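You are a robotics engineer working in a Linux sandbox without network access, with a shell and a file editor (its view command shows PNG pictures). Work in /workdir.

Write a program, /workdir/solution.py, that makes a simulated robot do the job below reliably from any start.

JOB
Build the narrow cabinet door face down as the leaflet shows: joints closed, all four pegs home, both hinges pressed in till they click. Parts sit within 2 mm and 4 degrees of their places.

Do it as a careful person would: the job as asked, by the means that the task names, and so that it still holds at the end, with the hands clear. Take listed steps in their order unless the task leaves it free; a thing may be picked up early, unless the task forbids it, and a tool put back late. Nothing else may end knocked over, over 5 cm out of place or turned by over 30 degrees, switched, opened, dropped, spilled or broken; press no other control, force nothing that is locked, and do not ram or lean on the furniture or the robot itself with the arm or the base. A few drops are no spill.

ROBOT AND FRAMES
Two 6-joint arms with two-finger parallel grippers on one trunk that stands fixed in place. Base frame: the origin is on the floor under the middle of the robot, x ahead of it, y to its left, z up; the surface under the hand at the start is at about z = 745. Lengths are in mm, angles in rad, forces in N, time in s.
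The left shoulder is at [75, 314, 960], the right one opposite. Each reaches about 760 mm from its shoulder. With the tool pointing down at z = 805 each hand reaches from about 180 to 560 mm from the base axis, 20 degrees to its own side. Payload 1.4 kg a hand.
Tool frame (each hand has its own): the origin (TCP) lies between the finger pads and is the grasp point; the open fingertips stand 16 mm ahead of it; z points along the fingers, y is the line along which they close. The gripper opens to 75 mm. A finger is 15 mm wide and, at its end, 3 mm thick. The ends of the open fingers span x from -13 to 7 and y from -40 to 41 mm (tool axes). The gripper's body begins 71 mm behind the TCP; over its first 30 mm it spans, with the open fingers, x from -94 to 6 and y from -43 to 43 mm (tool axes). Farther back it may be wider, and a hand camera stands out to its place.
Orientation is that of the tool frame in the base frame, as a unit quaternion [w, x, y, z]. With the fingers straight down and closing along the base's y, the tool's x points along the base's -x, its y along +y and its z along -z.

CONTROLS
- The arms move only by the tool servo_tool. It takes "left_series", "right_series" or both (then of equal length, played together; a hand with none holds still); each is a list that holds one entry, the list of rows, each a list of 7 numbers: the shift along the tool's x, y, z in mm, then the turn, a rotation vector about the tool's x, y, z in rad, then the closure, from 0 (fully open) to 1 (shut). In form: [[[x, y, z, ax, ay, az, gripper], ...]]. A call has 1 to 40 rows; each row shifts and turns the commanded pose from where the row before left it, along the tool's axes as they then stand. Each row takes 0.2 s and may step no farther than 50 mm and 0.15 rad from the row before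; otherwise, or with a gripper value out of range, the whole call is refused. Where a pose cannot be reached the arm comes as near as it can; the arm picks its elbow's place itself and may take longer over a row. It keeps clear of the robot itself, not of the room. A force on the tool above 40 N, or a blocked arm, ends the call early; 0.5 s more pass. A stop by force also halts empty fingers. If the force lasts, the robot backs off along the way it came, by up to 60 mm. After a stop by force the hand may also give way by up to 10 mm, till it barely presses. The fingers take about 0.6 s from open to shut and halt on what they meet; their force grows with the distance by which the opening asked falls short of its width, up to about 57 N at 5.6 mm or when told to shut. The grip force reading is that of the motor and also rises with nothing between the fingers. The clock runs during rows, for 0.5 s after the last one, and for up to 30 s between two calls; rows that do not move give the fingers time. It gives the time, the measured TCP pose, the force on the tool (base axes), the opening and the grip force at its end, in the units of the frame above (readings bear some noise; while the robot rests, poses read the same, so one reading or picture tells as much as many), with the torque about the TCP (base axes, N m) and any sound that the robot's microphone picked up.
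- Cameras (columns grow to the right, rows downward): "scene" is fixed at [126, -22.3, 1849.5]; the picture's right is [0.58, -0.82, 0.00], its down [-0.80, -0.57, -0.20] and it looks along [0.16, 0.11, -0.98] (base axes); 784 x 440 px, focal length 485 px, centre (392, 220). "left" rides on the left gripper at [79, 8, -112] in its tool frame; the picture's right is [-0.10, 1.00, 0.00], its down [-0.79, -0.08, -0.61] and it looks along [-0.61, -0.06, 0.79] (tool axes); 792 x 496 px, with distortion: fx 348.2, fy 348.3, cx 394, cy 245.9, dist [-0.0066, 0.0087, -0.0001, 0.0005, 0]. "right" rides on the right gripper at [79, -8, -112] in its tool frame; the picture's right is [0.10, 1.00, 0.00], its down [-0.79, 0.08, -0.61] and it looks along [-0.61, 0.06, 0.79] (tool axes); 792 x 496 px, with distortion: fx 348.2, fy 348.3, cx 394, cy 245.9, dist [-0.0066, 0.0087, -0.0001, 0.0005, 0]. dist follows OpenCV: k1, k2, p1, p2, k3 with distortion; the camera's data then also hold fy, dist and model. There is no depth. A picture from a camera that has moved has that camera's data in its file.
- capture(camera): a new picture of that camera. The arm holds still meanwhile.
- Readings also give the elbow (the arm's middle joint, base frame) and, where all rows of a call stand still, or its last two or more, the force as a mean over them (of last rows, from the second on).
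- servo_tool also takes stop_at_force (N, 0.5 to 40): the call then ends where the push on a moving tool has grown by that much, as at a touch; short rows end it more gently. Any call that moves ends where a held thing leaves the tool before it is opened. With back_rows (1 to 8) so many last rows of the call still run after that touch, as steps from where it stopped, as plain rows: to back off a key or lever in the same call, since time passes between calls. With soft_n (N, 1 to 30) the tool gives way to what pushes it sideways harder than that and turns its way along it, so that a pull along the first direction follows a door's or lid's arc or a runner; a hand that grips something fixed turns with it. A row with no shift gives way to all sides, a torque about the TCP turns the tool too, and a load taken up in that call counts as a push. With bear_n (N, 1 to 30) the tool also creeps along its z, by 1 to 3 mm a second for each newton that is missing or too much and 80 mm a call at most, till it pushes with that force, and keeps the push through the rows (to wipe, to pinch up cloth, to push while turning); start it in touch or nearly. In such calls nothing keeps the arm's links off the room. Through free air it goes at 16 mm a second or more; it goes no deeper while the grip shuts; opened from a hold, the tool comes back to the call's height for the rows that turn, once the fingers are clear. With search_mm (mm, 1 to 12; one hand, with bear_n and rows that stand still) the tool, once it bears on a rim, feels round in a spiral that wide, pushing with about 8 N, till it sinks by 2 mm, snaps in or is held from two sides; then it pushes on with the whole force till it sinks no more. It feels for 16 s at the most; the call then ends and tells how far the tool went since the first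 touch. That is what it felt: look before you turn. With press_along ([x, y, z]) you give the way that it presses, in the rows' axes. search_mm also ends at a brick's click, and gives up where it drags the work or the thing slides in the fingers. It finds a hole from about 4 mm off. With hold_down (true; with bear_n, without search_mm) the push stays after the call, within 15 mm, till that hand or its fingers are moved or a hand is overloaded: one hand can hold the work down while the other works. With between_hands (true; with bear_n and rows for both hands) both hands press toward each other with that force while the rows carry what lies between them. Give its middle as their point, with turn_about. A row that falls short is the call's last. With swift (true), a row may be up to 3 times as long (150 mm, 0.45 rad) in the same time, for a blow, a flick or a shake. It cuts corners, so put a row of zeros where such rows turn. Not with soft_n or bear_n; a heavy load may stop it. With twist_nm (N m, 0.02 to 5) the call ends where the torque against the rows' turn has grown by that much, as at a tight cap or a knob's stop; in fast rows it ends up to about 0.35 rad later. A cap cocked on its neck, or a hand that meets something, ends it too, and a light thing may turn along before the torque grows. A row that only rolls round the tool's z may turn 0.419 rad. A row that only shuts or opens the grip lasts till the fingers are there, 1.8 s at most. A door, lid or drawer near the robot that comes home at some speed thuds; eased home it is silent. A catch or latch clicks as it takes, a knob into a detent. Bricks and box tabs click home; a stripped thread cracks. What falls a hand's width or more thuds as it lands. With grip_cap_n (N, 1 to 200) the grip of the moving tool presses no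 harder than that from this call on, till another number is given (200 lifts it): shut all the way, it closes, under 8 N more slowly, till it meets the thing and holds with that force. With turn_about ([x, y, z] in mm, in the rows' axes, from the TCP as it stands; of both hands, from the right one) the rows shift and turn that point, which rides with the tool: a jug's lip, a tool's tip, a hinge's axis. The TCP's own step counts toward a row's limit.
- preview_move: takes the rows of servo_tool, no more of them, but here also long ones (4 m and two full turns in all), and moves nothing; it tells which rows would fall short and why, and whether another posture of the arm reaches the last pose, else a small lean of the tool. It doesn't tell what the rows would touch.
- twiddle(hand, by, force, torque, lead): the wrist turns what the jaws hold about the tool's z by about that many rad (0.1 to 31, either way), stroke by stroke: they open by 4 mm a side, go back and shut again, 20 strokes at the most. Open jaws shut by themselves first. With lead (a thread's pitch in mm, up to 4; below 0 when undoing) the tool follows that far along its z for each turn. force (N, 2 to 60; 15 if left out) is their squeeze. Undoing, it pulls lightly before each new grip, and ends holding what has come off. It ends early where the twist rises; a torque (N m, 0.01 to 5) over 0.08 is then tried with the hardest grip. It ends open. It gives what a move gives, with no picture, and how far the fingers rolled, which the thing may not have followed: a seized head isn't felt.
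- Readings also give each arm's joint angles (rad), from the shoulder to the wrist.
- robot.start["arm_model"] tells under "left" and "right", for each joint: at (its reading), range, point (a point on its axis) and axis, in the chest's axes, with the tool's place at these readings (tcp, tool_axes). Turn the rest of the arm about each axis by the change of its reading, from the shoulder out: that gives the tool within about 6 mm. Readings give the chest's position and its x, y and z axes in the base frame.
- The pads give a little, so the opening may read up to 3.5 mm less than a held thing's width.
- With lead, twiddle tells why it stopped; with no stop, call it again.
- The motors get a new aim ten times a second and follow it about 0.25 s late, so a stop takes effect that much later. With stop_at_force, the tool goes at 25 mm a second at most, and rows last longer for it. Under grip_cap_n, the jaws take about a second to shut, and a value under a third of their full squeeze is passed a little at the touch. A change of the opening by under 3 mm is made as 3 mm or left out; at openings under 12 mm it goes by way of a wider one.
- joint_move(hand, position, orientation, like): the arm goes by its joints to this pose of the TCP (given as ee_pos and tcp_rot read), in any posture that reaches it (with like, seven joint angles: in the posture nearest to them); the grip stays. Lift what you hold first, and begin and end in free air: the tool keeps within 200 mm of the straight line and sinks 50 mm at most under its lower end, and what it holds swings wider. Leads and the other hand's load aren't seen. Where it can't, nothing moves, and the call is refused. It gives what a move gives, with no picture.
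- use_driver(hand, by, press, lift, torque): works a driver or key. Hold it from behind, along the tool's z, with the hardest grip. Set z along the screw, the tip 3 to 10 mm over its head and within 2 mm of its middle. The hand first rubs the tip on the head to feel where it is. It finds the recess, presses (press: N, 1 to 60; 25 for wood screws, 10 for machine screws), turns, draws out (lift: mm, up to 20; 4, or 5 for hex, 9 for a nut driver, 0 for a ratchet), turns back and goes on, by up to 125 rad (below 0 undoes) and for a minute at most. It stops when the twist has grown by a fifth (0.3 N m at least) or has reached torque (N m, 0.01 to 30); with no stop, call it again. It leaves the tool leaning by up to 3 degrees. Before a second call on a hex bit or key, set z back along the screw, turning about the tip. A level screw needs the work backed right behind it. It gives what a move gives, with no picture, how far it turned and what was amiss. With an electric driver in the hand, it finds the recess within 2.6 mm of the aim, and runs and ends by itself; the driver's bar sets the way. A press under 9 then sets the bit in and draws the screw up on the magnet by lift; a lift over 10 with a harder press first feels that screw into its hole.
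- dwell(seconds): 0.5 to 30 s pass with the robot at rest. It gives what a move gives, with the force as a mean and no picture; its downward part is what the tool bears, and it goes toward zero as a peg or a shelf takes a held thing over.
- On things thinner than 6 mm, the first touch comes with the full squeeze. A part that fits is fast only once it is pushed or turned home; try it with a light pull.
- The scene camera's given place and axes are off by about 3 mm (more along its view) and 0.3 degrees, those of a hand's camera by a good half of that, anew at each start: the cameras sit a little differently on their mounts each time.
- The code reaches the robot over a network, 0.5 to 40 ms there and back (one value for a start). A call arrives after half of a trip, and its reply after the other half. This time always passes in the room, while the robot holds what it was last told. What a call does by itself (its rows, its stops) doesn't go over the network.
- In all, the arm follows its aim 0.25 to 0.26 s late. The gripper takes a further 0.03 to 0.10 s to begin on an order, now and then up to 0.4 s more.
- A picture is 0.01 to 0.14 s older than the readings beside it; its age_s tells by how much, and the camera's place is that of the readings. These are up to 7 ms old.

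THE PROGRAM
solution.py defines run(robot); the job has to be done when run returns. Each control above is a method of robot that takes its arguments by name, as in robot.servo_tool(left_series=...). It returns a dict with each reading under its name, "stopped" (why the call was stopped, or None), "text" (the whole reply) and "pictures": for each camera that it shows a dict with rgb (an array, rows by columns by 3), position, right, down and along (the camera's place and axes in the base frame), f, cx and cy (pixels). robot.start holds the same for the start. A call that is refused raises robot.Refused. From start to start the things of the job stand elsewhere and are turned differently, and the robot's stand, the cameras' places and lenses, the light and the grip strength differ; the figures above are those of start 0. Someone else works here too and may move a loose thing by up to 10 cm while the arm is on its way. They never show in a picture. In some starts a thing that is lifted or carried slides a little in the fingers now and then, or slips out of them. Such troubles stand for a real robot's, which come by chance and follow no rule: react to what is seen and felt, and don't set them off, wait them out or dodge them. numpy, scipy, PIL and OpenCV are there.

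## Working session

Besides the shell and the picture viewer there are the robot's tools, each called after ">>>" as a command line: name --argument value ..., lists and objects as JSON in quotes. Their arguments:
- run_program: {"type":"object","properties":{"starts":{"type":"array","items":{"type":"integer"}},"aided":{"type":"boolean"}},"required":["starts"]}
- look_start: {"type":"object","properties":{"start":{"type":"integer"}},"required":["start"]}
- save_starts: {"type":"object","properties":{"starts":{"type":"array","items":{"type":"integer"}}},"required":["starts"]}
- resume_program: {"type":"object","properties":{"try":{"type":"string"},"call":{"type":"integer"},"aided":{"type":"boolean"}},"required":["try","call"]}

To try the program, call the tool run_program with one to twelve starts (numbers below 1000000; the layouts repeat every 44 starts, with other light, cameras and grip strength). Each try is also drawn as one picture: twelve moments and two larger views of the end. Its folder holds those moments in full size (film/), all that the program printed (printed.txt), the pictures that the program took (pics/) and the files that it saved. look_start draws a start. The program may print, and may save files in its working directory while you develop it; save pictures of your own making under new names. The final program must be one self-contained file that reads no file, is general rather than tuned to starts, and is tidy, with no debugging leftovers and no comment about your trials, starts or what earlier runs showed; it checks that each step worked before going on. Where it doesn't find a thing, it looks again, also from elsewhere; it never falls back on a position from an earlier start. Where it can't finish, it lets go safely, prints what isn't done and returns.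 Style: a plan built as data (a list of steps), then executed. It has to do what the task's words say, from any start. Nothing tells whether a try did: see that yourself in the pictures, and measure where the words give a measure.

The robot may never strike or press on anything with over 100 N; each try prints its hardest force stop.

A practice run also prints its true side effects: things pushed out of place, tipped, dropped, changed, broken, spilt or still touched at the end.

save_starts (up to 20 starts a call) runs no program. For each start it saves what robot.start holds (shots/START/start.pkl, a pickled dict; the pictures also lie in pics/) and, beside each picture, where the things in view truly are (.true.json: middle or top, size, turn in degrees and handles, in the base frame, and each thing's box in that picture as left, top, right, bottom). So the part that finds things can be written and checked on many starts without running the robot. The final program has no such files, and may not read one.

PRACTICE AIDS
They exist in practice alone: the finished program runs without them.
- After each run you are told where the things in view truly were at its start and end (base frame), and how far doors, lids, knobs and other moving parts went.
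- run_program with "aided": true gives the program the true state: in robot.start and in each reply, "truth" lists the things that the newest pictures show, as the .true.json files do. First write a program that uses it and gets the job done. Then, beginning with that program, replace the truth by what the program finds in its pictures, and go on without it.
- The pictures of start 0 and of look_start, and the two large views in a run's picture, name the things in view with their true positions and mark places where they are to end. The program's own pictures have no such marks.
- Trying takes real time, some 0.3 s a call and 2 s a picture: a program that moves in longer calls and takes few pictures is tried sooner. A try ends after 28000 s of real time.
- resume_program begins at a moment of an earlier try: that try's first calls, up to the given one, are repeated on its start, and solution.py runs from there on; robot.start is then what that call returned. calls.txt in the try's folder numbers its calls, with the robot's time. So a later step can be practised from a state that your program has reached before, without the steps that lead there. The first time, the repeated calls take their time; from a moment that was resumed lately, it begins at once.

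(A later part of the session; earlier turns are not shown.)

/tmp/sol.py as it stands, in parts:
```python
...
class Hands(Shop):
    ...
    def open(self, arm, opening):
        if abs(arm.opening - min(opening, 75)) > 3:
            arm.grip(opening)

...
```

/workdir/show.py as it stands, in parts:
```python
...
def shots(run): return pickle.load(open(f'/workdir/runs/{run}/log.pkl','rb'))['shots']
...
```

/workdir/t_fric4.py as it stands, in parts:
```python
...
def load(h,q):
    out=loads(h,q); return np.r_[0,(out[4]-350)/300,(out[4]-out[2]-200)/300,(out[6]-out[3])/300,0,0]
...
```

View /workdir/v/a.png

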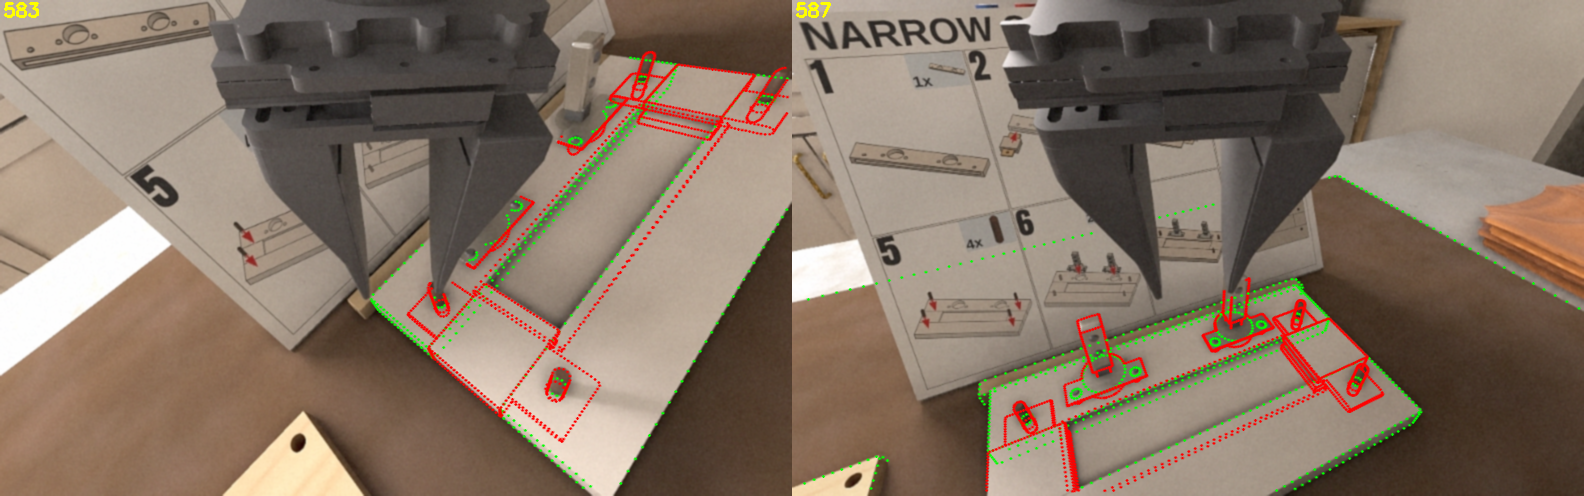

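```bash
cd /workdir; for r in 38 9 6; do echo == $r; sed -n '/PASSED right hinge/,$p' runs/037_start$r/notes.txt | grep -e gauge -e slid -e STEP -e ' push ' | cut -c1-100| sed 's/np.float64//g; s/  */ /g'; done; sed -n '/PASSED right hinge/,$p' runs/037_start38/notes.txt | grep -e shove -e gauge| head -42 | sed 's/  */ /g' | cut -c1-110
```

```text
== 38
[748] STEP panel centred 1 1.82
[752] gauge -0.03 0.00 [-2. 2.] True
[752] push right 70 [ 0.57 0. -0.82] [-14.89 0. 20.8 ]
[803] gauge 10.47 10.50 [-2. -2.] True
[803] slid 4.50 10.17 {1: (-0.3366267123486413), -1: 0.0}
[803] push left 70 [ 0.57 0. -0.82] [-14.89 0. 20.8 ]
[829] gauge 9.97 -0.50 [-1.5 -1.5] True
[829] slid -2.00 1.82 {1: (-0.3366267123486413), -1: (1.3166802571800018)}
[829] push left 70 [ 0.57 0. -0.82] [-14.89 0. 20.8 ]
[880] gauge 7.22 -2.75 [1.25 1.25] True
[880] slid -1.50 2.99 {1: (-0.3366267123486413), -1: (0.23384210991800813)}
[880] push right 70 [ 0.57 0. -0.82] [-14.89 0. 20.8 ]
[924] gauge 9.08 1.86 [-0.6 -0.6] True
[924] slid 1.25 0.84 {1: (-1.015808025905075), -1: (0.23384210991800813)}
== 9
[677] STEP panel centred 1 1.82
[679] gauge 0.32 0.00 [-2. 2.] True
[679] push left 70 [ 0.57 0. -0.82] [-14.89 0. 20.8 ]
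[708] gauge -4.17 -4.49 [2. 2.] True
[708] slid -4.50 4.17 {1: 0.0, -1: (-0.3239788972026645)}
[708] push right 70 [ 0.57 0. -0.82] [-14.89 0. 20.8 ]
[749] gauge -0.22 3.95 [-1.95 -1.95] True
[749] slid 2.00 2.86 {1: (-1.0890808392752436), -1: (-0.3239788972026645)}
[749] push left 70 [ 0.57 0. -0.82] [-14.89 0. 20.8 ]
[785] gauge -1.04 -0.82 [-1.13 -1.13] True
[785] slid -1.95 1.39 {1: (-1.0890808392752436), -1: (0.5741066070072194)}
[785] push left 70 [ 0.57 0. -0.82] [-14.89 0. 20.8 ]
[814] gauge -2.64 -1.60 [0.47 0.47] True
[814] slid -1.13 1.64 {1: (-1.0890808392752436), -1: (0.04642420419647064)}
== 6
[644] STEP panel centred 1 1.82
[646] gauge -0.12 0.00 [-2. 2.] True
[646] push right 70 [ 0.57 0. -0.82] [-14.89 0. 20.8 ]
[699] gauge 6.41 6.52 [-2. -2.] True
[699] slid 4.50 6.51 {1: (-0.012684684463520668), -1: 0.0}
[699] push left 70 [ 0.57 0. -0.82] [-14.89 0. 20.8 ]
[724] gauge 3.43 -2.98 [0.98 0.98] True
[724] slid -2.00 3.80 {1: (-0.012684684463520668), -1: (0.8185642935127175)}
[752] gauge -0.03 0.00 [-2. 2.] True
[759] shove 8.92 0.00 [-0.5 8.9 -0.9 -3.5 -4.5 -3.3] [0. 0. 0.] [ 1.38 -0.17 -0.81]
[760] shove 5.02 0.00 [-0. 5. -0. -3.6 -2.6 9.6] [0. 0. 0.] [-2.59 0.33 0.75]
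[761] shove 4.71 0.50 [-1.2 4.7 0.4 0.3 2.6 9.5] [0. 0. 0.] [-0.69 0.88 1.08]
[762] shove 4.71 0.50 [-1.2 4.7 -0.4 1.5 5.4 4.7] [-0.19 0. 0.06] [-0.98 0.87 0.88]
[763] shove 5.37 0.50 [ 2.4 5.4 -0. 4.7 -8.8 2.3] [-0.37 0. -0.01] [ 2.22 0.68 -0.52]
[764] shove 4.93 0.50 [-2.7 4.9 -1.3 3.5 6.9 2.3] [-0.02 0. -0.01] [ 2.46 0.42 -0.86]
[765] shove 5.50 0.50 [ 5.2 5.5 1.9 -0.2 -19.4 4.1] [-0.43 0. -0.21] [ 0.11 0.04 -0.6 ]
[766] shove 4.49 0.50 [-5.8 4.5 -2.7 -3.4 19.4 -2.1] [ 0.35 -0. 0.07] [ 2.02 0.34 -0.34]
[767] shove 4.93 0.50 [ 5.3 4.9 0.9 -1. -20.9 2. ] [-0.52 0. -0.34] [ 0.12 0.53 -0.63]
[768] shove 4.63 0.50 [-2.6 4.6 1.1 -1.2 10.9 3.1] [ 0.27 -0. -0.2 ] [ 1.88 0.14 -0.55]
[769] shove 4.47 0.50 [-0.8 4.5 -0.1 -2.4 0.9 3. ] [-0.13 0. -0.04] [ 2.04 -0.29 -0.48]
[770] shove 4.61 1.09 [ 0.9 4.6 1.2 -2.2 -6.6 7.6] [-0.07 0. -0.02] [-1.91 1.21 0.73]
[771] shove 4.88 1.09 [ 0.2 4.9 0.3 1.1 -2.5 7. ] [ 0.06 -0. 0.16] [-0.28 1.22 1.21]
[772] shove 5.30 1.78 [-5.5 5.3 -1.8 1.8 12.9 13.6] [ 0.03 -0. 0.08] [-0.67 2.05 0.85]
[773] shove 5.12 1.78 [ 9.1 5.1 0.3 -0.6 -36.6 1.6] [-0.79 0. -0.19] [-1.9 0.99 0.69]
[774] shove 4.37 1.78 [-7.3 4.4 -1.4 -1.8 27.9 -0.2] [ 0.57 -0. -0.14] [0.39 1.85 1.26]
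[775] shove 4.27 1.78 [ 4.2 4.3 0.8 1.5 -14.9 1.4] [-0.51 0. -0.36] [-2.03 1.2 0.46]
[776] shove 2.71 1.78 [-1.6 2.7 -1.5 2.1 6.9 -1.5] [ 0.11 -0. -0.25] [-0.43 1.92 0.67]
[777] shove 2.94 1.78 [ 4.7 2.9 2. 1.9 -14.1 -1.6] [-0.13 0. -0.47] [-0.05 1.51 -0.1 ]
[778] shove 2.00 1.78 [-5.9 2. -2.5 -0.8 21.7 -1.8] [ 0.58 -0. -0.17] [ 1.98 2.45 -0.46]
[779] shove 2.15 1.78 [ 4.4 2.1 1.1 -2.3 -18.8 -0.5] [-0.31 0. -0.54] [-0.03 1.09 -0.83]
[780] shove 1.81 1.78 [ 1.1 1.8 3.5 -3.6 -2.9 3.7] [ 0.35 -0. -0.39] [-1.57 1.81 1.06]
[781] shove 2.32 1.78 [-4.6 2.3 -1.7 -4.2 15.1 -0.3] [ 0.51 -0. 0.14] [0.13 2.02 0.77]
[782] shove 1.74 1.78 [ 1.8 1.7 0.3 -2.8 -7.4 1.5] [-0.18 0. -0.11] [-2.89 1.22 0.71]
[783] shove 2.75 1.78 [ 1.7 2.7 0.3 -2.8 -8.1 3.8] [ 0.09 -0. -0.07] [-1.49 2.18 0.97]
[784] shove 2.30 1.78 [-6.1 2.3 -2.6 -3.6 21.1 -1.2] [ 0.35 -0. -0.02] [0.27 2.19 1.01]
[785] shove 1.60 1.78 [ 5.9 1.6 0.6 -0.6 -23.6 1.9] [-0.58 0. -0.41] [-1.79 1.14 0.7 ]
[786] shove 1.75 1.78 [-4.8 1.8 -2.8 3. 13.1 1.3] [ 0.3 -0. -0.32] [-0.01 2.21 0.95]
[787] shove 2.08 1.78 [ 5.9 2.1 1.9 1.9 -19.5 1.3] [-0.42 0. -0.75] [-2.06 0.94 1.17]
[788] shove 1.43 1.78 [-5.9 1.4 -1.9 -1.3 24. -1.4] [ 0.46 -0. -0.47] [-0.04 1.38 0.85]
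[789] shove 1.51 1.78 [ 6.5 1.5 1.9 -5.4 -25.6 1.4] [-0.43 0. -0.75] [ 0.13 0.71 -0.52]
[790] shove 1.79 1.78 [-5.4 1.8 -1.3 -7.5 16. 7.2] [ 0.54 -0. -0.46] [0.29 2.22 0.78]
[791] shove 1.51 1.78 [ 3.2 1.5 1.2 -5.2 -12.7 5.3] [-0.26 0. -0.66] [-2.47 0.74 0.59]
[792] shove 1.62 1.78 [-2.4 1.6 -1. -3.4 6.2 5.4] [ 0.22 -0. -0.48] [0.55 2.07 1. ]
[793] shove 1.39 1.78 [ 0.7 1.4 -0.2 -2.4 -5.7 4.3] [-0.14 0. -0.63] [-2.04 1.06 0.59]
[794] shove 1.60 2.59 [-0.5 1.6 -0.2 -2.6 -1. 4.8] [-0.07 0. -0.32] [-1.78 2.48 1. ]
[795] shove 1.19 3.54 [-0.5 1.2 -0.5 -0.9 -0.1 3.3] [-0.04 0. -0.16] [-2.42 2.55 0.7 ]
[796] shove 0.73 4.66 [-1.4 0.7 0. 0.3 5.2 1.9] [-0.02 0. -0.08] [-2.28 2.47 0.51]
[797] shove -5.67 4.66 [ 3.5 -5.7 -0.7 -11.4 -10.1 -9. ] [-0.22 0. -0.08] [-1.55 2.36 1.09]
[803] gauge 10.47 10.50 [-2. -2.] True
[807] shove 7.57 0.00 [ 0.2 -7.6 -0.5 1. 3.5 -1. ] [0. 0. 0.] [-0.21 -0.23 -1.05]
```

```bash
cd /workdir; cat jl.py; python3 jl.py 037_38 753 778 r | cut -c1-200
```

```text
import sys,pickle,numpy as np
np.set_printoptions(precision=3,suppress=True,linewidth=200)
run=sys.argv[1].replace('_','_start'); a,b=map(int,sys.argv[2:4]); h=sys.argv[4]; h={'l':'left','r':'right'}[h]
for n,name,r in pickle.load(open(f'/workdir/runs/{run}/log.pkl','rb'))['log']:
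    if a<=n<=b: print(n,r[h+'_ee_pos'],np.array(r[h+'_joint angles'])[[0,1,3,4,5,6]],np.round(r.get(h+'_mean force',r[h+'_ft_force'])),r[h+'_opening'],(r['stopped'] or '')[:70],r.get('heard',''),[l[:150] for l in r['text'].split('\n') if 'short' in l or 'near' in l])
753 [257.3, -333.8, 998.8] [-0.141 -0.108  1.854  1.395  1.567 -0.147] [0. 0. 0.] 69.7   []
754 [257.2, -333.8, 998.7] [-0.141 -0.108  1.854  1.395  1.567 -0.147] [0. 0. 0.] 69.7   []
755 [257.2, -333.8, 998.7] [-0.141 -0.108  1.854  1.395  1.567 -0.147] [ 0. -0.  0.] 69.7   []
756 [514.0, -208.1, 805.7] [ 0.07   0.794  1.445  0.798  0.956 -1.506] [-0. -0.  0.] 69.7   []
758 [517.6, -210.9, 781.8] [ 0.061  0.845  1.459  0.73   0.953 -1.504] [0. 0. 1.] 69.7   []
759 [516.1, -210.1, 779.1] [ 0.061  0.852  1.459  0.728  0.946 -1.503] [-1.  0.  1.] 69.7   []
760 [515.9, -204.2, 780.0] [ 0.077  0.84   1.478  0.7    0.951 -1.477] [ 3. -0. -1.] 69.7   []
761 [517.5, -202.7, 780.6] [ 0.08   0.84   1.478  0.693  0.955 -1.475] [ 1. -1. -1.] 69.7   []
762 [516.8, -202.8, 781.5] [ 0.08   0.838  1.478  0.698  0.955 -1.482] [ 1. -1. -1.] 69.7   []
763 [512.5, -202.8, 779.1] [ 0.08   0.843  1.477  0.714  0.953 -1.485] [-2. -1.  1.] 69.7   []
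764 [518.9, -205.8, 780.8] [ 0.073  0.845  1.468  0.703  0.953 -1.485] [-2. -0.  1.] 69.7   []
765 [510.3, -205.5, 776.5] [ 0.072  0.846  1.482  0.717  0.948 -1.485] [-0. -0.  1.] 69.7   []
766 [521.8, -206.3, 781.6] [ 0.072  0.845  1.464  0.698  0.951 -1.492] [-2. -0.  0.] 69.7   []
767 [509.7, -204.2, 776.5] [ 0.079  0.846  1.478  0.723  0.951 -1.484] [-0. -1.  1.] 69.7   []
768 [517.9, -203.6, 777.9] [ 0.079  0.846  1.478  0.688  0.953 -1.485] [-2. -0.  1.] 69.7   []
769 [515.5, -203.1, 778.4] [ 0.079  0.846  1.473  0.705  0.951 -1.485] [-2.  0.  0.] 69.7   []
770 [515.5, -202.5, 779.2] [ 0.08   0.843  1.477  0.702  0.951 -1.477] [ 2. -1. -1.] 69.7   []
771 [515.3, -202.4, 780.4] [ 0.08   0.84   1.477  0.703  0.953 -1.48 ] [ 0. -1. -1.] 69.7   []
772 [521.0, -202.0, 782.7] [ 0.08   0.84   1.468  0.691  0.955 -1.471] [ 1. -2. -1.] 69.7   []
773 [506.6, -201.5, 779.3] [ 0.08   0.841  1.477  0.74   0.944 -1.487] [ 2. -1. -1.] 69.7   []
774 [522.7, -201.3, 782.9] [ 0.08   0.84   1.471  0.682  0.951 -1.489] [-0. -2. -1.] 69.7   []
775 [511.0, -201.5, 779.2] [ 0.082  0.84   1.48   0.716  0.951 -1.482] [ 2. -1. -0.] 69.7   []
776 [517.7, -201.1, 782.4] [ 0.084  0.838  1.473  0.7    0.953 -1.484] [ 0. -2. -1.] 69.7   []
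777 [510.6, -200.8, 777.2] [ 0.084  0.845  1.484  0.71   0.948 -1.484] [ 0. -2.  0.] 69.7   []
778 [520.6, -200.0, 781.5] [ 0.084  0.843  1.468  0.689  0.948 -1.484] [-2. -2.  0.] 69.7   []
```

```bash
cd /workdir; python3 - <<'EOF'
import pickle,numpy as np
np.set_printoptions(precision=0,suppress=True,linewidth=200)
L=pickle.load(open('runs/037_start38/log.pkl','rb'))
for t in L['trace']:
    if 755<t['n']<778 and t['hand']=='right': print(t['n'],'way',t['way'],'aim-q',(t['aim']-t['q'])*1000,'strain',t['strain']*1000,'bias',t['bias']*1000,'fr',t['friction']*1000,'moved',(t['q']-t['before'])*1000)
EOF
```

```text
756 way [ 1.  1.  1. -1. -1. -1.] aim-q [  4.  19.   9. -13. -21.  -9.] strain [0. 0. 0. 0. 0. 0.] bias [-1. -6. -3.  0.  0. -1.] fr [ 6. 28. 15. 14. 15. 14.] moved [  211.   902.  -409.  -597.  -611. -1359.]
758 way [-1.  1.  1. -1. -1.  1.] aim-q [ -7.  22.  25. -30. -22.  19.] strain [0. 0. 0. 0. 0. 0.] bias [-2. -7. -4.  0. -3.  1.] fr [ 6. 28. 14. 14. 16. 13.] moved [ -9.  51.  14. -68.  -3.   2.]
759 way [ 0.  1.  0. -1. -1.  1.] aim-q [ -7.  23.   1. -20. -16.  19.] strain [0. 0. 0. 0. 0. 0.] bias [-1. -6.  1. -5. -3.  3.] fr [ 6. 28. 17. 16. 16. 14.] moved [ 0.  7.  0. -2. -7.  1.]
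760 way [ 1. -1.  1. -1.  1.  1.] aim-q [  6. -33.  14. -15.  17.   8.] strain [0. 0. 0. 0. 0. 0.] bias [-1. -6.  1. -4. -2.  3.] fr [ 6. 28. 17. 16. 16. 14.] moved [ 16. -12.  19. -28.   5.  26.]
761 way [ 1.  0. -1. -1.  1.  0.] aim-q [ 12. -33. -19. -15.  13.   6.] strain [0. 0. 0. 0. 0. 0.] bias [-1. -6.  1. -4. -2.  3.] fr [ 6. 28. 17. 16. 16. 14.] moved [ 3.  0.  0. -7.  4.  2.]
762 way [ 0.  0. -1.  1.  0. -1.] aim-q [  8. -31. -19.  24.   3. -16.] strain [ 3.  0.  1.  4. -9.  1.] bias [-1. -6.  0. -4. -2.  3.] fr [ 6. 28. 17. 16. 16. 14.] moved [ 0. -2.  0.  5.  0. -7.]
763 way [ 0.  1. -1.  1. -1. -1.] aim-q [  8.  25. -17.  13. -31. -12.] strain [ 3.  1.  2.  8. -9.  2.] bias [-1. -6.  1. -4. -2.  3.] fr [ 6. 28. 17. 16. 16. 14.] moved [ 0.  5. -1. 16. -2. -3.]
764 way [-1.  1. -1. -1. -1. -1.] aim-q [ -6.  23. -10. -18. -30. -16.] strain [ 3.  0. -0. -1. -9.  0.] bias [-1. -6.  0. -4. -2.  3.] fr [ 6. 28. 17. 16. 16. 14.] moved [ -7.   2.  -9. -11.   0.   0.]
765 way [ 0.  0.  1.  1. -1. -1.] aim-q [ -2.  23.  13.  12. -25. -13.] strain [ 3.  2.  2. 10. -8.  2.] bias [-1. -6.  1. -4. -2.  3.] fr [ 6. 28. 17. 16. 16. 14.] moved [-1.  1. 14. 14. -5.  0.]
766 way [ 0.  0. -1. -1.  1. -1.] aim-q [ -4.  21.  -8. -22.   7. -11.] strain [  2.  -1.  -2. -10.  -9.  -2.] bias [-1. -6.  0. -4. -2.  3.] fr [ 6. 28. 17. 16. 16. 14.] moved [  0.  -1. -18. -19.   3.  -7.]
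767 way [1. 0. 1. 1. 1. 1.] aim-q [ 9. 24. 18.  8.  9. 19.] strain [ 3.  3.  3. 12. -7.  2.] bias [-1. -6.  1. -4. -2.  3.] fr [ 6. 28. 17. 16. 16. 14.] moved [ 7.  1. 14. 25.  0.  8.]
768 way [ 0.  0. -1. -1.  1. -1.] aim-q [  7.  22. -21. -11.   7. -16.] strain [ 2.  0. -1. -8. -7. -1.] bias [-1. -6.  1. -4. -2.  3.] fr [ 6. 28. 17. 16. 16. 14.] moved [  0.   0.   0. -35.   2.  -1.]
769 way [ 0.  0. -1.  1.  0. -1.] aim-q [  8.  22. -14.  16.   6. -13.] strain [ 3.  0.  1.  2. -9.  1.] bias [-1. -6.  1. -4. -2.  3.] fr [ 6. 28. 17. 16. 16. 14.] moved [ 0.  0. -5. 17. -2.  0.]
770 way [ 1. -1.  1. -1.  1.  1.] aim-q [ 16. -36.  16. -24.   7.  21.] strain [ 3.  0.  0.  1. -9.  0.] bias [-1. -6.  1. -4. -2.  3.] fr [ 6. 28. 17. 16. 16. 14.] moved [ 1. -3.  4. -3.  0.  8.]
771 way [ 0. -1. -1.  1.  1. -1.] aim-q [ 11. -34. -20.  11.  -7. -19.] strain [  6.  -1.  -1.  -4. -20.  -0.] bias [-1. -6.  1. -4. -2.  3.] fr [ 6. 28. 17. 16. 16. 14.] moved [ 0. -3.  0.  1.  2. -3.]
772 way [ 1.  0. -1. -1.  0.  1.] aim-q [ 19. -34. -10. -16. -10.  13.] strain [  6.  -1.  -1.  -3. -19.  -0.] bias [-1. -6.  0. -4. -2.  3.] fr [ 6. 28. 17. 16. 16. 14.] moved [  0.   0.  -9. -12.   2.   9.]
773 way [ 0.  0.  1.  1. -1. -1.] aim-q [ 17. -31.  19.  -3. -46. -10.] strain [ 11.   3.   4.  16. -31.   4.] bias [-1. -6.  1. -4. -2.  3.] fr [ 6. 28. 17. 16. 16. 14.] moved [  0.   1.   9.  49. -11. -16.]
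774 way [ 0.  0. -1. -1.  1. -1.] aim-q [ 15. -34. -16. -15. -16. -14.] strain [  9.  -1.  -3. -18. -29.  -3.] bias [-1. -6.  0. -4. -2.  3.] fr [ 6. 28. 17. 16. 16. 14.] moved [  0.  -1.  -6. -58.   7.  -2.]
775 way [0. 0. 1. 1. 0. 1.] aim-q [ 15. -30.  15.  12. -19.  17.] strain [ 11.   3.   3.  10. -29.   2.] bias [-1. -6.  1. -4. -2.  3.] fr [ 6. 28. 17. 16. 16. 14.] moved [ 2.  0.  9. 34.  0.  7.]
776 way [ 0.  0. -1. -1.  0. -1.] aim-q [ 11. -30. -15. -22. -20. -15.] strain [ 10.   1.  -0.  -6. -29.  -1.] bias [-1. -6.  0. -4. -2.  3.] fr [ 6. 28. 17. 16. 16. 14.] moved [  2.  -2.  -7. -16.   2.  -2.]
777 way [ 0.  1.  1.  1. -1.  0.] aim-q [ 12.  25.  10.   5. -46. -10.] strain [ 10.   2.   1.   0. -28.   1.] bias [-1. -6.  1. -4. -2.  3.] fr [ 6. 28. 17. 16. 16. 14.] moved [ 0.  7. 11. 10. -5.  0.]
```

```bash
cd /workdir; sed -n '/^\[571\] STEP/,/^\[1008\]/p' runs/037_start29/notes.txt | grep -v -e shove -e ckpt -e stooped | sed 's/  */ /g' | cut -c1-150 | head -75
```

```text
[571] STEP right hinge 1 inf
[571] fetch hinge left 7.59 False [-138.04 256.64 21.31] 103.77 grip [ 8.5 0. 48.01] [-0.87 0. -0.5 ]
[579] took hinge left True 17.10 [ 0.65 -0.03 0.6 0.07 -0.16 -0.61]
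[589] fetch hinge left 2.06 True [-172.1 245.3 -0.09] 0.02 grip [-4.49 0. 60.19] [ 0.64 0. -0.77]
[597] took hinge left True 17.50 [-1.02 -0.15 0.3 -0.09 -0.22 0.17]
[599] hold left [35.24 0.82 48.6 ] [ 30.93 -31.79 85.17]
[606] over [ 0.44 -0.42 0.17 -0.01 0. -0. ] [35.24 0.82 48.6 ] [1.4 1.4 0.6]
[630] touch [ 1.9 -0.28 4.46 -0.01 -0. -0. ] [35.24 0.82 48.6 ]
[659] press 10 [ -3.87 4.71 -26.41 0.01 0.03 -0.01] [-1.25 0.8 -8.28] None
[660] press 16 [ -0.58 3.3 -23.8 -0. 0.02 -0. ] [ -1.39 0.24 -13.24] stopped in row 7 (left hand): the arm was blocked; the commanded pose is now the 
[661] press 22 [ 1.92 2.55 -28.05 -0.01 0.01 -0. ] [ -3.25 0.82 -17.7 ] stopped in row 11 (left hand): the arm was blocked; the commanded pose is now 
[662] press 27 [ 2.75 1.96 -28.08 -0.01 -0. -0. ] [ -3.3 1.42 -24.94] stopped in row 11 (left hand): the arm was blocked; the commanded pose is now th
[663] press 32 [ 4.72 1.4 -25.79 -0.02 -0.02 -0. ] [ -3.72 1.68 -28.12] stopped in row 10 (left hand): the arm was blocked; the commanded pose is now 
[664] press 37 [ 5.62 0.68 -24.36 -0.02 -0.03 -0. ] [ 0.5 0.8 -1.5] stopped in row 10 (left hand): the arm was blocked; the commanded pose is now the 
[665] press 42 [ 6.53 0.16 -23.43 -0.03 -0.04 -0.01] [-0.7 0.9 -1.3] stopped in row 10 (left hand): the arm was blocked; the commanded pose is now the
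[668] SETBACK the hinge does not click
[682] find hinge True
[684] confirm hinge 0 0.17
[684] unconfirmed hinge True 20.43
[686] confirm hinge 0.17 0.02
[686] unconfirmed hinge True 37.04
[690] confirm hinge 0.10 0
[690] unconfirmed hinge True 104.96
[692] confirm hinge 0.05 0.31
[692] STEP right hinge 2 inf
[692] fetch hinge left 12.28 False [-236.49 -60.96 21.06] 104.91 grip [ 7.34 -0. 34.78] [-0.77 0. 0.64]
[698] SETBACK the hinge is not where it was
[700] find hinge True
[702] confirm hinge 0 0.10
[702] STEP right hinge 3 inf
[702] fetch hinge left 12.93 False [-234.41 -58.33 21.1 ] 104.80 grip [10.93 -0. 53.32] [-0.94 0. 0.34]
[711] took hinge left True 17.10 [-1.93 -0.14 -1.28 0.12 0.17 -0.1 ]
[716] SETBACK the left hand has met something
[722] SETBACK the left arm cannot reach that far
[724] STEP right hinge 4 inf
[724] fetch hinge right 6.24 False [-209.7 31.89 56.67] 107.93 grip [ 4.11 0. 63.03] [-0.87 0. -0.5 ]
[729] SETBACK the hinge is not where it was
[731] find hinge True
[735] confirm hinge 0 0.04
[735] unconfirmed hinge True 43.08
[737] confirm hinge 0.23 0.14
[737] STEP right hinge 5 inf
[737] fetch hinge right 7.62 False [-202.72 56.87 23.46] 102.07 grip [ 9.97 0. 40.33] [-0.87 0. -0.5 ]
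[741] SETBACK the hinge is not where it was
[743] find hinge True
[747] confirm hinge 0 0.18
[747] STEP right hinge 6 inf
[747] fetch hinge left 8.43 False [-202.9 57.54 21.11] 100.20 grip [10.42 -0. 43.89] [-0.94 0. -0.34]
[755] took hinge left True 17.50 [ 0.95 -0.03 -0.61 -0.26 -0.29 0.65]
[765] fetch hinge right 2.98 True [-173.39 -0.26 -0.11] 0.01 grip [-4.91 0. 58.18] [ 0.87 0. -0.5 ]
[774] took hinge right True 17.10 [-1.58 0.56 -0.6 0.14 0.13 0.33]
[776] hold right [48.13 1.65 34.22] [ 46.21 -46.45 80.18]
[781] over [ 0.25 0.53 0.8 0.01 -0. -0.01] [48.11 1.64 34.2 ] [0.33 0.41 0.53]
[790] touch [ 0.39 0.88 9.92 -0. -0. 0. ] [48.08 1.57 34.24]
[801] over [-0.52 -0.23 -0.74 0. 0.01 0. ] [48.07 1.5 34.25] [0.27 0.27 0.47]
[812] touch [-1.16 0.85 10. -0. -0. -0. ] [48.03 1.45 34.28]
[815] over [-0.12 -0.25 -0.78 -0.01 -0. -0. ] [48.03 1.45 34.28] [0.28 0.25 0.46]
[823] touch [ 0.78 -0.2 10.19 -0. -0. -0. ] [48.07 1.39 34.28]
[829] over [-0.05 0.05 -0.94 -0.01 0. -0. ] [48.07 1.39 34.28] [0.27 0.23 0.45]
[838] touch [ 1.71 0.05 11.07 -0. 0. -0. ] [48.07 1.39 34.28]
[841] over [0.25 0.29 0.12 0. 0.01 0. ] [48.07 1.39 34.28] [0.27 0.23 0.45]
[850] touch [-0.17 1.16 10.01 -0. 0. -0. ] [48.02 1.35 34.27]
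[856] over [ 0.01 -0.25 0.03 -0.01 0. -0.01] [48.02 1.35 34.27] [0.27 0.21 0.44]
[873] touch [ 0.91 -0.59 9.84 -0. -0. -0. ] [48.05 1.32 34.25]
[880] over [-0.56 0.18 -1.31 0. 0.01 0.01] [48.05 1.29 34.24] [0.26 0.19 0.43]
[891] touch [-2.6 0.03 10.17 -0. 0. -0. ] [48.07 1.26 34.22]
[909] over [-0.11 0.28 0.16 -0.01 -0.01 -0. ] [48.07 1.26 34.22] [0.27 0.18 0.43]
[919] touch [ 0.68 0.96 10.07 0. -0. 0. ] [48.09 1.23 34.21]
[920] SETBACK the hinge does not find its hole
[931] STEP right hinge 7 inf
[931] fetch hinge left 1.91 True [-177.53 -59.57 -0.13] 0.01 grip [-4.49 0. 60.19] [ 0.64 0. -0.77]
[936] SETBACK the hinge is not where it was
[938] find hinge True
[940] confirm hinge 0 0
[940] unconfirmed hinge True 75.74
```

```bash
cd /workdir; sed -n '/^\[606\] over/,/^\[659\]/p' runs/037_start29/notes.txt | sed 's/  */ /g' | cut -c1-120 | awk 'NR<4 || NR%3==0'; python3 - <<'EOF'
from show import shots
for s in shots('037_start29'):
    if 590<s['n']<684: print(s['n'],[(sc and round(sc,2),h) for n,T,sc,h in s['things'] if n=='hinge' and h],[(t['centre'],t['yaw'],t['tilt']) for t in s['truth'] if 'hinge' in t['name'] and t['centre'][1]!=164])
EOF
python3 show.py 037_start29 597 601 606 630 -c 2
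```

```text
[606] over [ 0.44 -0.42 0.17 -0.01 0. -0. ] [35.24 0.82 48.6 ] [1.4 1.4 0.6]
[609] stooped [ 2.1 -2.42 11.62 0. 0. -0.02] [ 2.38 -1.78 -3.26]
[609] shove 7.62 0.00 [-2.1 2.4 -7.6 -0.2 -0. 16.5] [0. 0. 0.] [ 2.38 -1.78 -3.26]
[612] shove 8.96 0.00 [-1.8 -1.1 -9. -4.8 6.2 3.7] [-1.24 0.57 0. ] [-1.02 0.54 0.64]
[615] shove 7.54 1.00 [ 1.8 -1.4 -7.5 -4.4 -6.6 -0.6] [-0.52 -0.06 0. ] [ 0.77 -1.44 -3.62]
[618] shove 5.73 1.00 [-1.5 -0. -5.7 -0.3 3.2 -1.7] [-0.06 -0.57 0. ] [ 3.39 -2.9 -2.33]
[621] shove 4.61 1.00 [ 1.4 1.3 -4.6 4.2 -7.5 6.1] [-0.35 -0.22 0. ] [ 3.18 -2.07 -2.33]
[624] shove 2.59 1.00 [-2.3 0.5 -2.6 1.2 7.3 -1.8] [-0.04 0.09 0. ] [ 0.92 -0.35 -3.61]
[627] shove 1.56 1.00 [-0.1 1.1 -1.6 -4.1 2.5 7.3] [-0.35 0.13 0. ] [ 1.25 -0.34 -3.47]
[630] shove 6.46 0.00 [-1.9 0.3 -6.5 5.5 3.2 1.2] [0. 0. 0.] [ 1.63 -0.79 -3.23]
[633] shove 6.87 0.00 [ 1.1 1.6 -6.9 9.4 -5.1 0.2] [-0.86 -0.14 0. ] [ 0.11 -0.2 1.68]
[636] shove 7.67 0.00 [ 0.3 -2.9 -7.7 -4.1 -3.9 -8.2] [-0.76 0.36 0. ] [0.08 0.15 1.52]
[639] shove 6.27 0.00 [-1.6 0.9 -6.3 4.5 5.3 -3.5] [-0.57 0.26 0. ] [ 2.9 -1.68 -1.26]
[642] shove 6.21 0.00 [ 0.4 -0. -6.2 1.6 -2.7 -1.4] [-1.01 0.03 0. ] [-2.52 0.88 0.08]
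[645] shove 5.66 1.00 [-0.9 -0.2 -5.7 1.8 1.7 -3.4] [-0.41 0.45 0. ] [-1.38 1.46 -0.13]
[648] shove 4.95 1.00 [-1.8 0.4 -4.9 -1.4 4.5 4.7] [-0.65 0.22 0. ] [-2.66 1.19 -0.87]
[651] shove 3.22 1.00 [-0.5 0.8 -3.2 4.4 1.4 -0.8] [-0.58 0.16 0. ] [ 0.65 -1.01 -4.04]
[654] shove 3.24 1.00 [-1.8 0.1 -3.2 3.3 7. -7.5] [-0.73 0.21 0. ] [-2.22 1.05 -0.68]
[657] shove 0.75 1.00 [ 0.3 -0.4 -0.8 -4.5 -0. -0.3] [-0.09 0.26 0. ] [ 1.35 0.39 -2.72]
592 [] [([569.0, 160.0, 798.0], -90.0, 0), ([394.0, 342.0, 790.0], 0.0, 0)]
594 [] [([569.0, 160.0, 798.0], -90.0, 0), ([394.0, 342.0, 790.0], 0.0, 0)]
597 [] [([569.0, 160.0, 798.0], -90.0, 0), ([395.0, 343.0, 790.0], -2.0, 1)]
599 [(None, True)] [([569.0, 160.0, 798.0], -90.0, 0), ([399.0, 345.0, 792.0], -2.0, 0)]
601 [(None, True)] [([569.0, 160.0, 798.0], -90.0, 0), ([543.0, 37.0, 810.0], -92.0, 34)]
606 [(None, True)] [([569.0, 160.0, 798.0], -90.0, 0), ([546.0, 35.0, 803.0], -91.0, 49)]
630 [(None, True)] [([569.0, 160.0, 798.0], -90.0, 0), ([543.0, 36.0, 799.0], -91.0, 60)]
667 [(np.float64(0.35), True)] [([569.0, 160.0, 798.0], -90.0, 0), ([538.0, 40.0, 789.0], -91.0, 104)]
672 [(None, True)] [([569.0, 160.0, 798.0], -90.0, 0), ([354.0, 42.0, 825.0], -91.0, 106)]
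681 [] [([569.0, 160.0, 798.0], -90.0, 0), ([365.0, 39.0, 770.0], -91.0, 95)]
```

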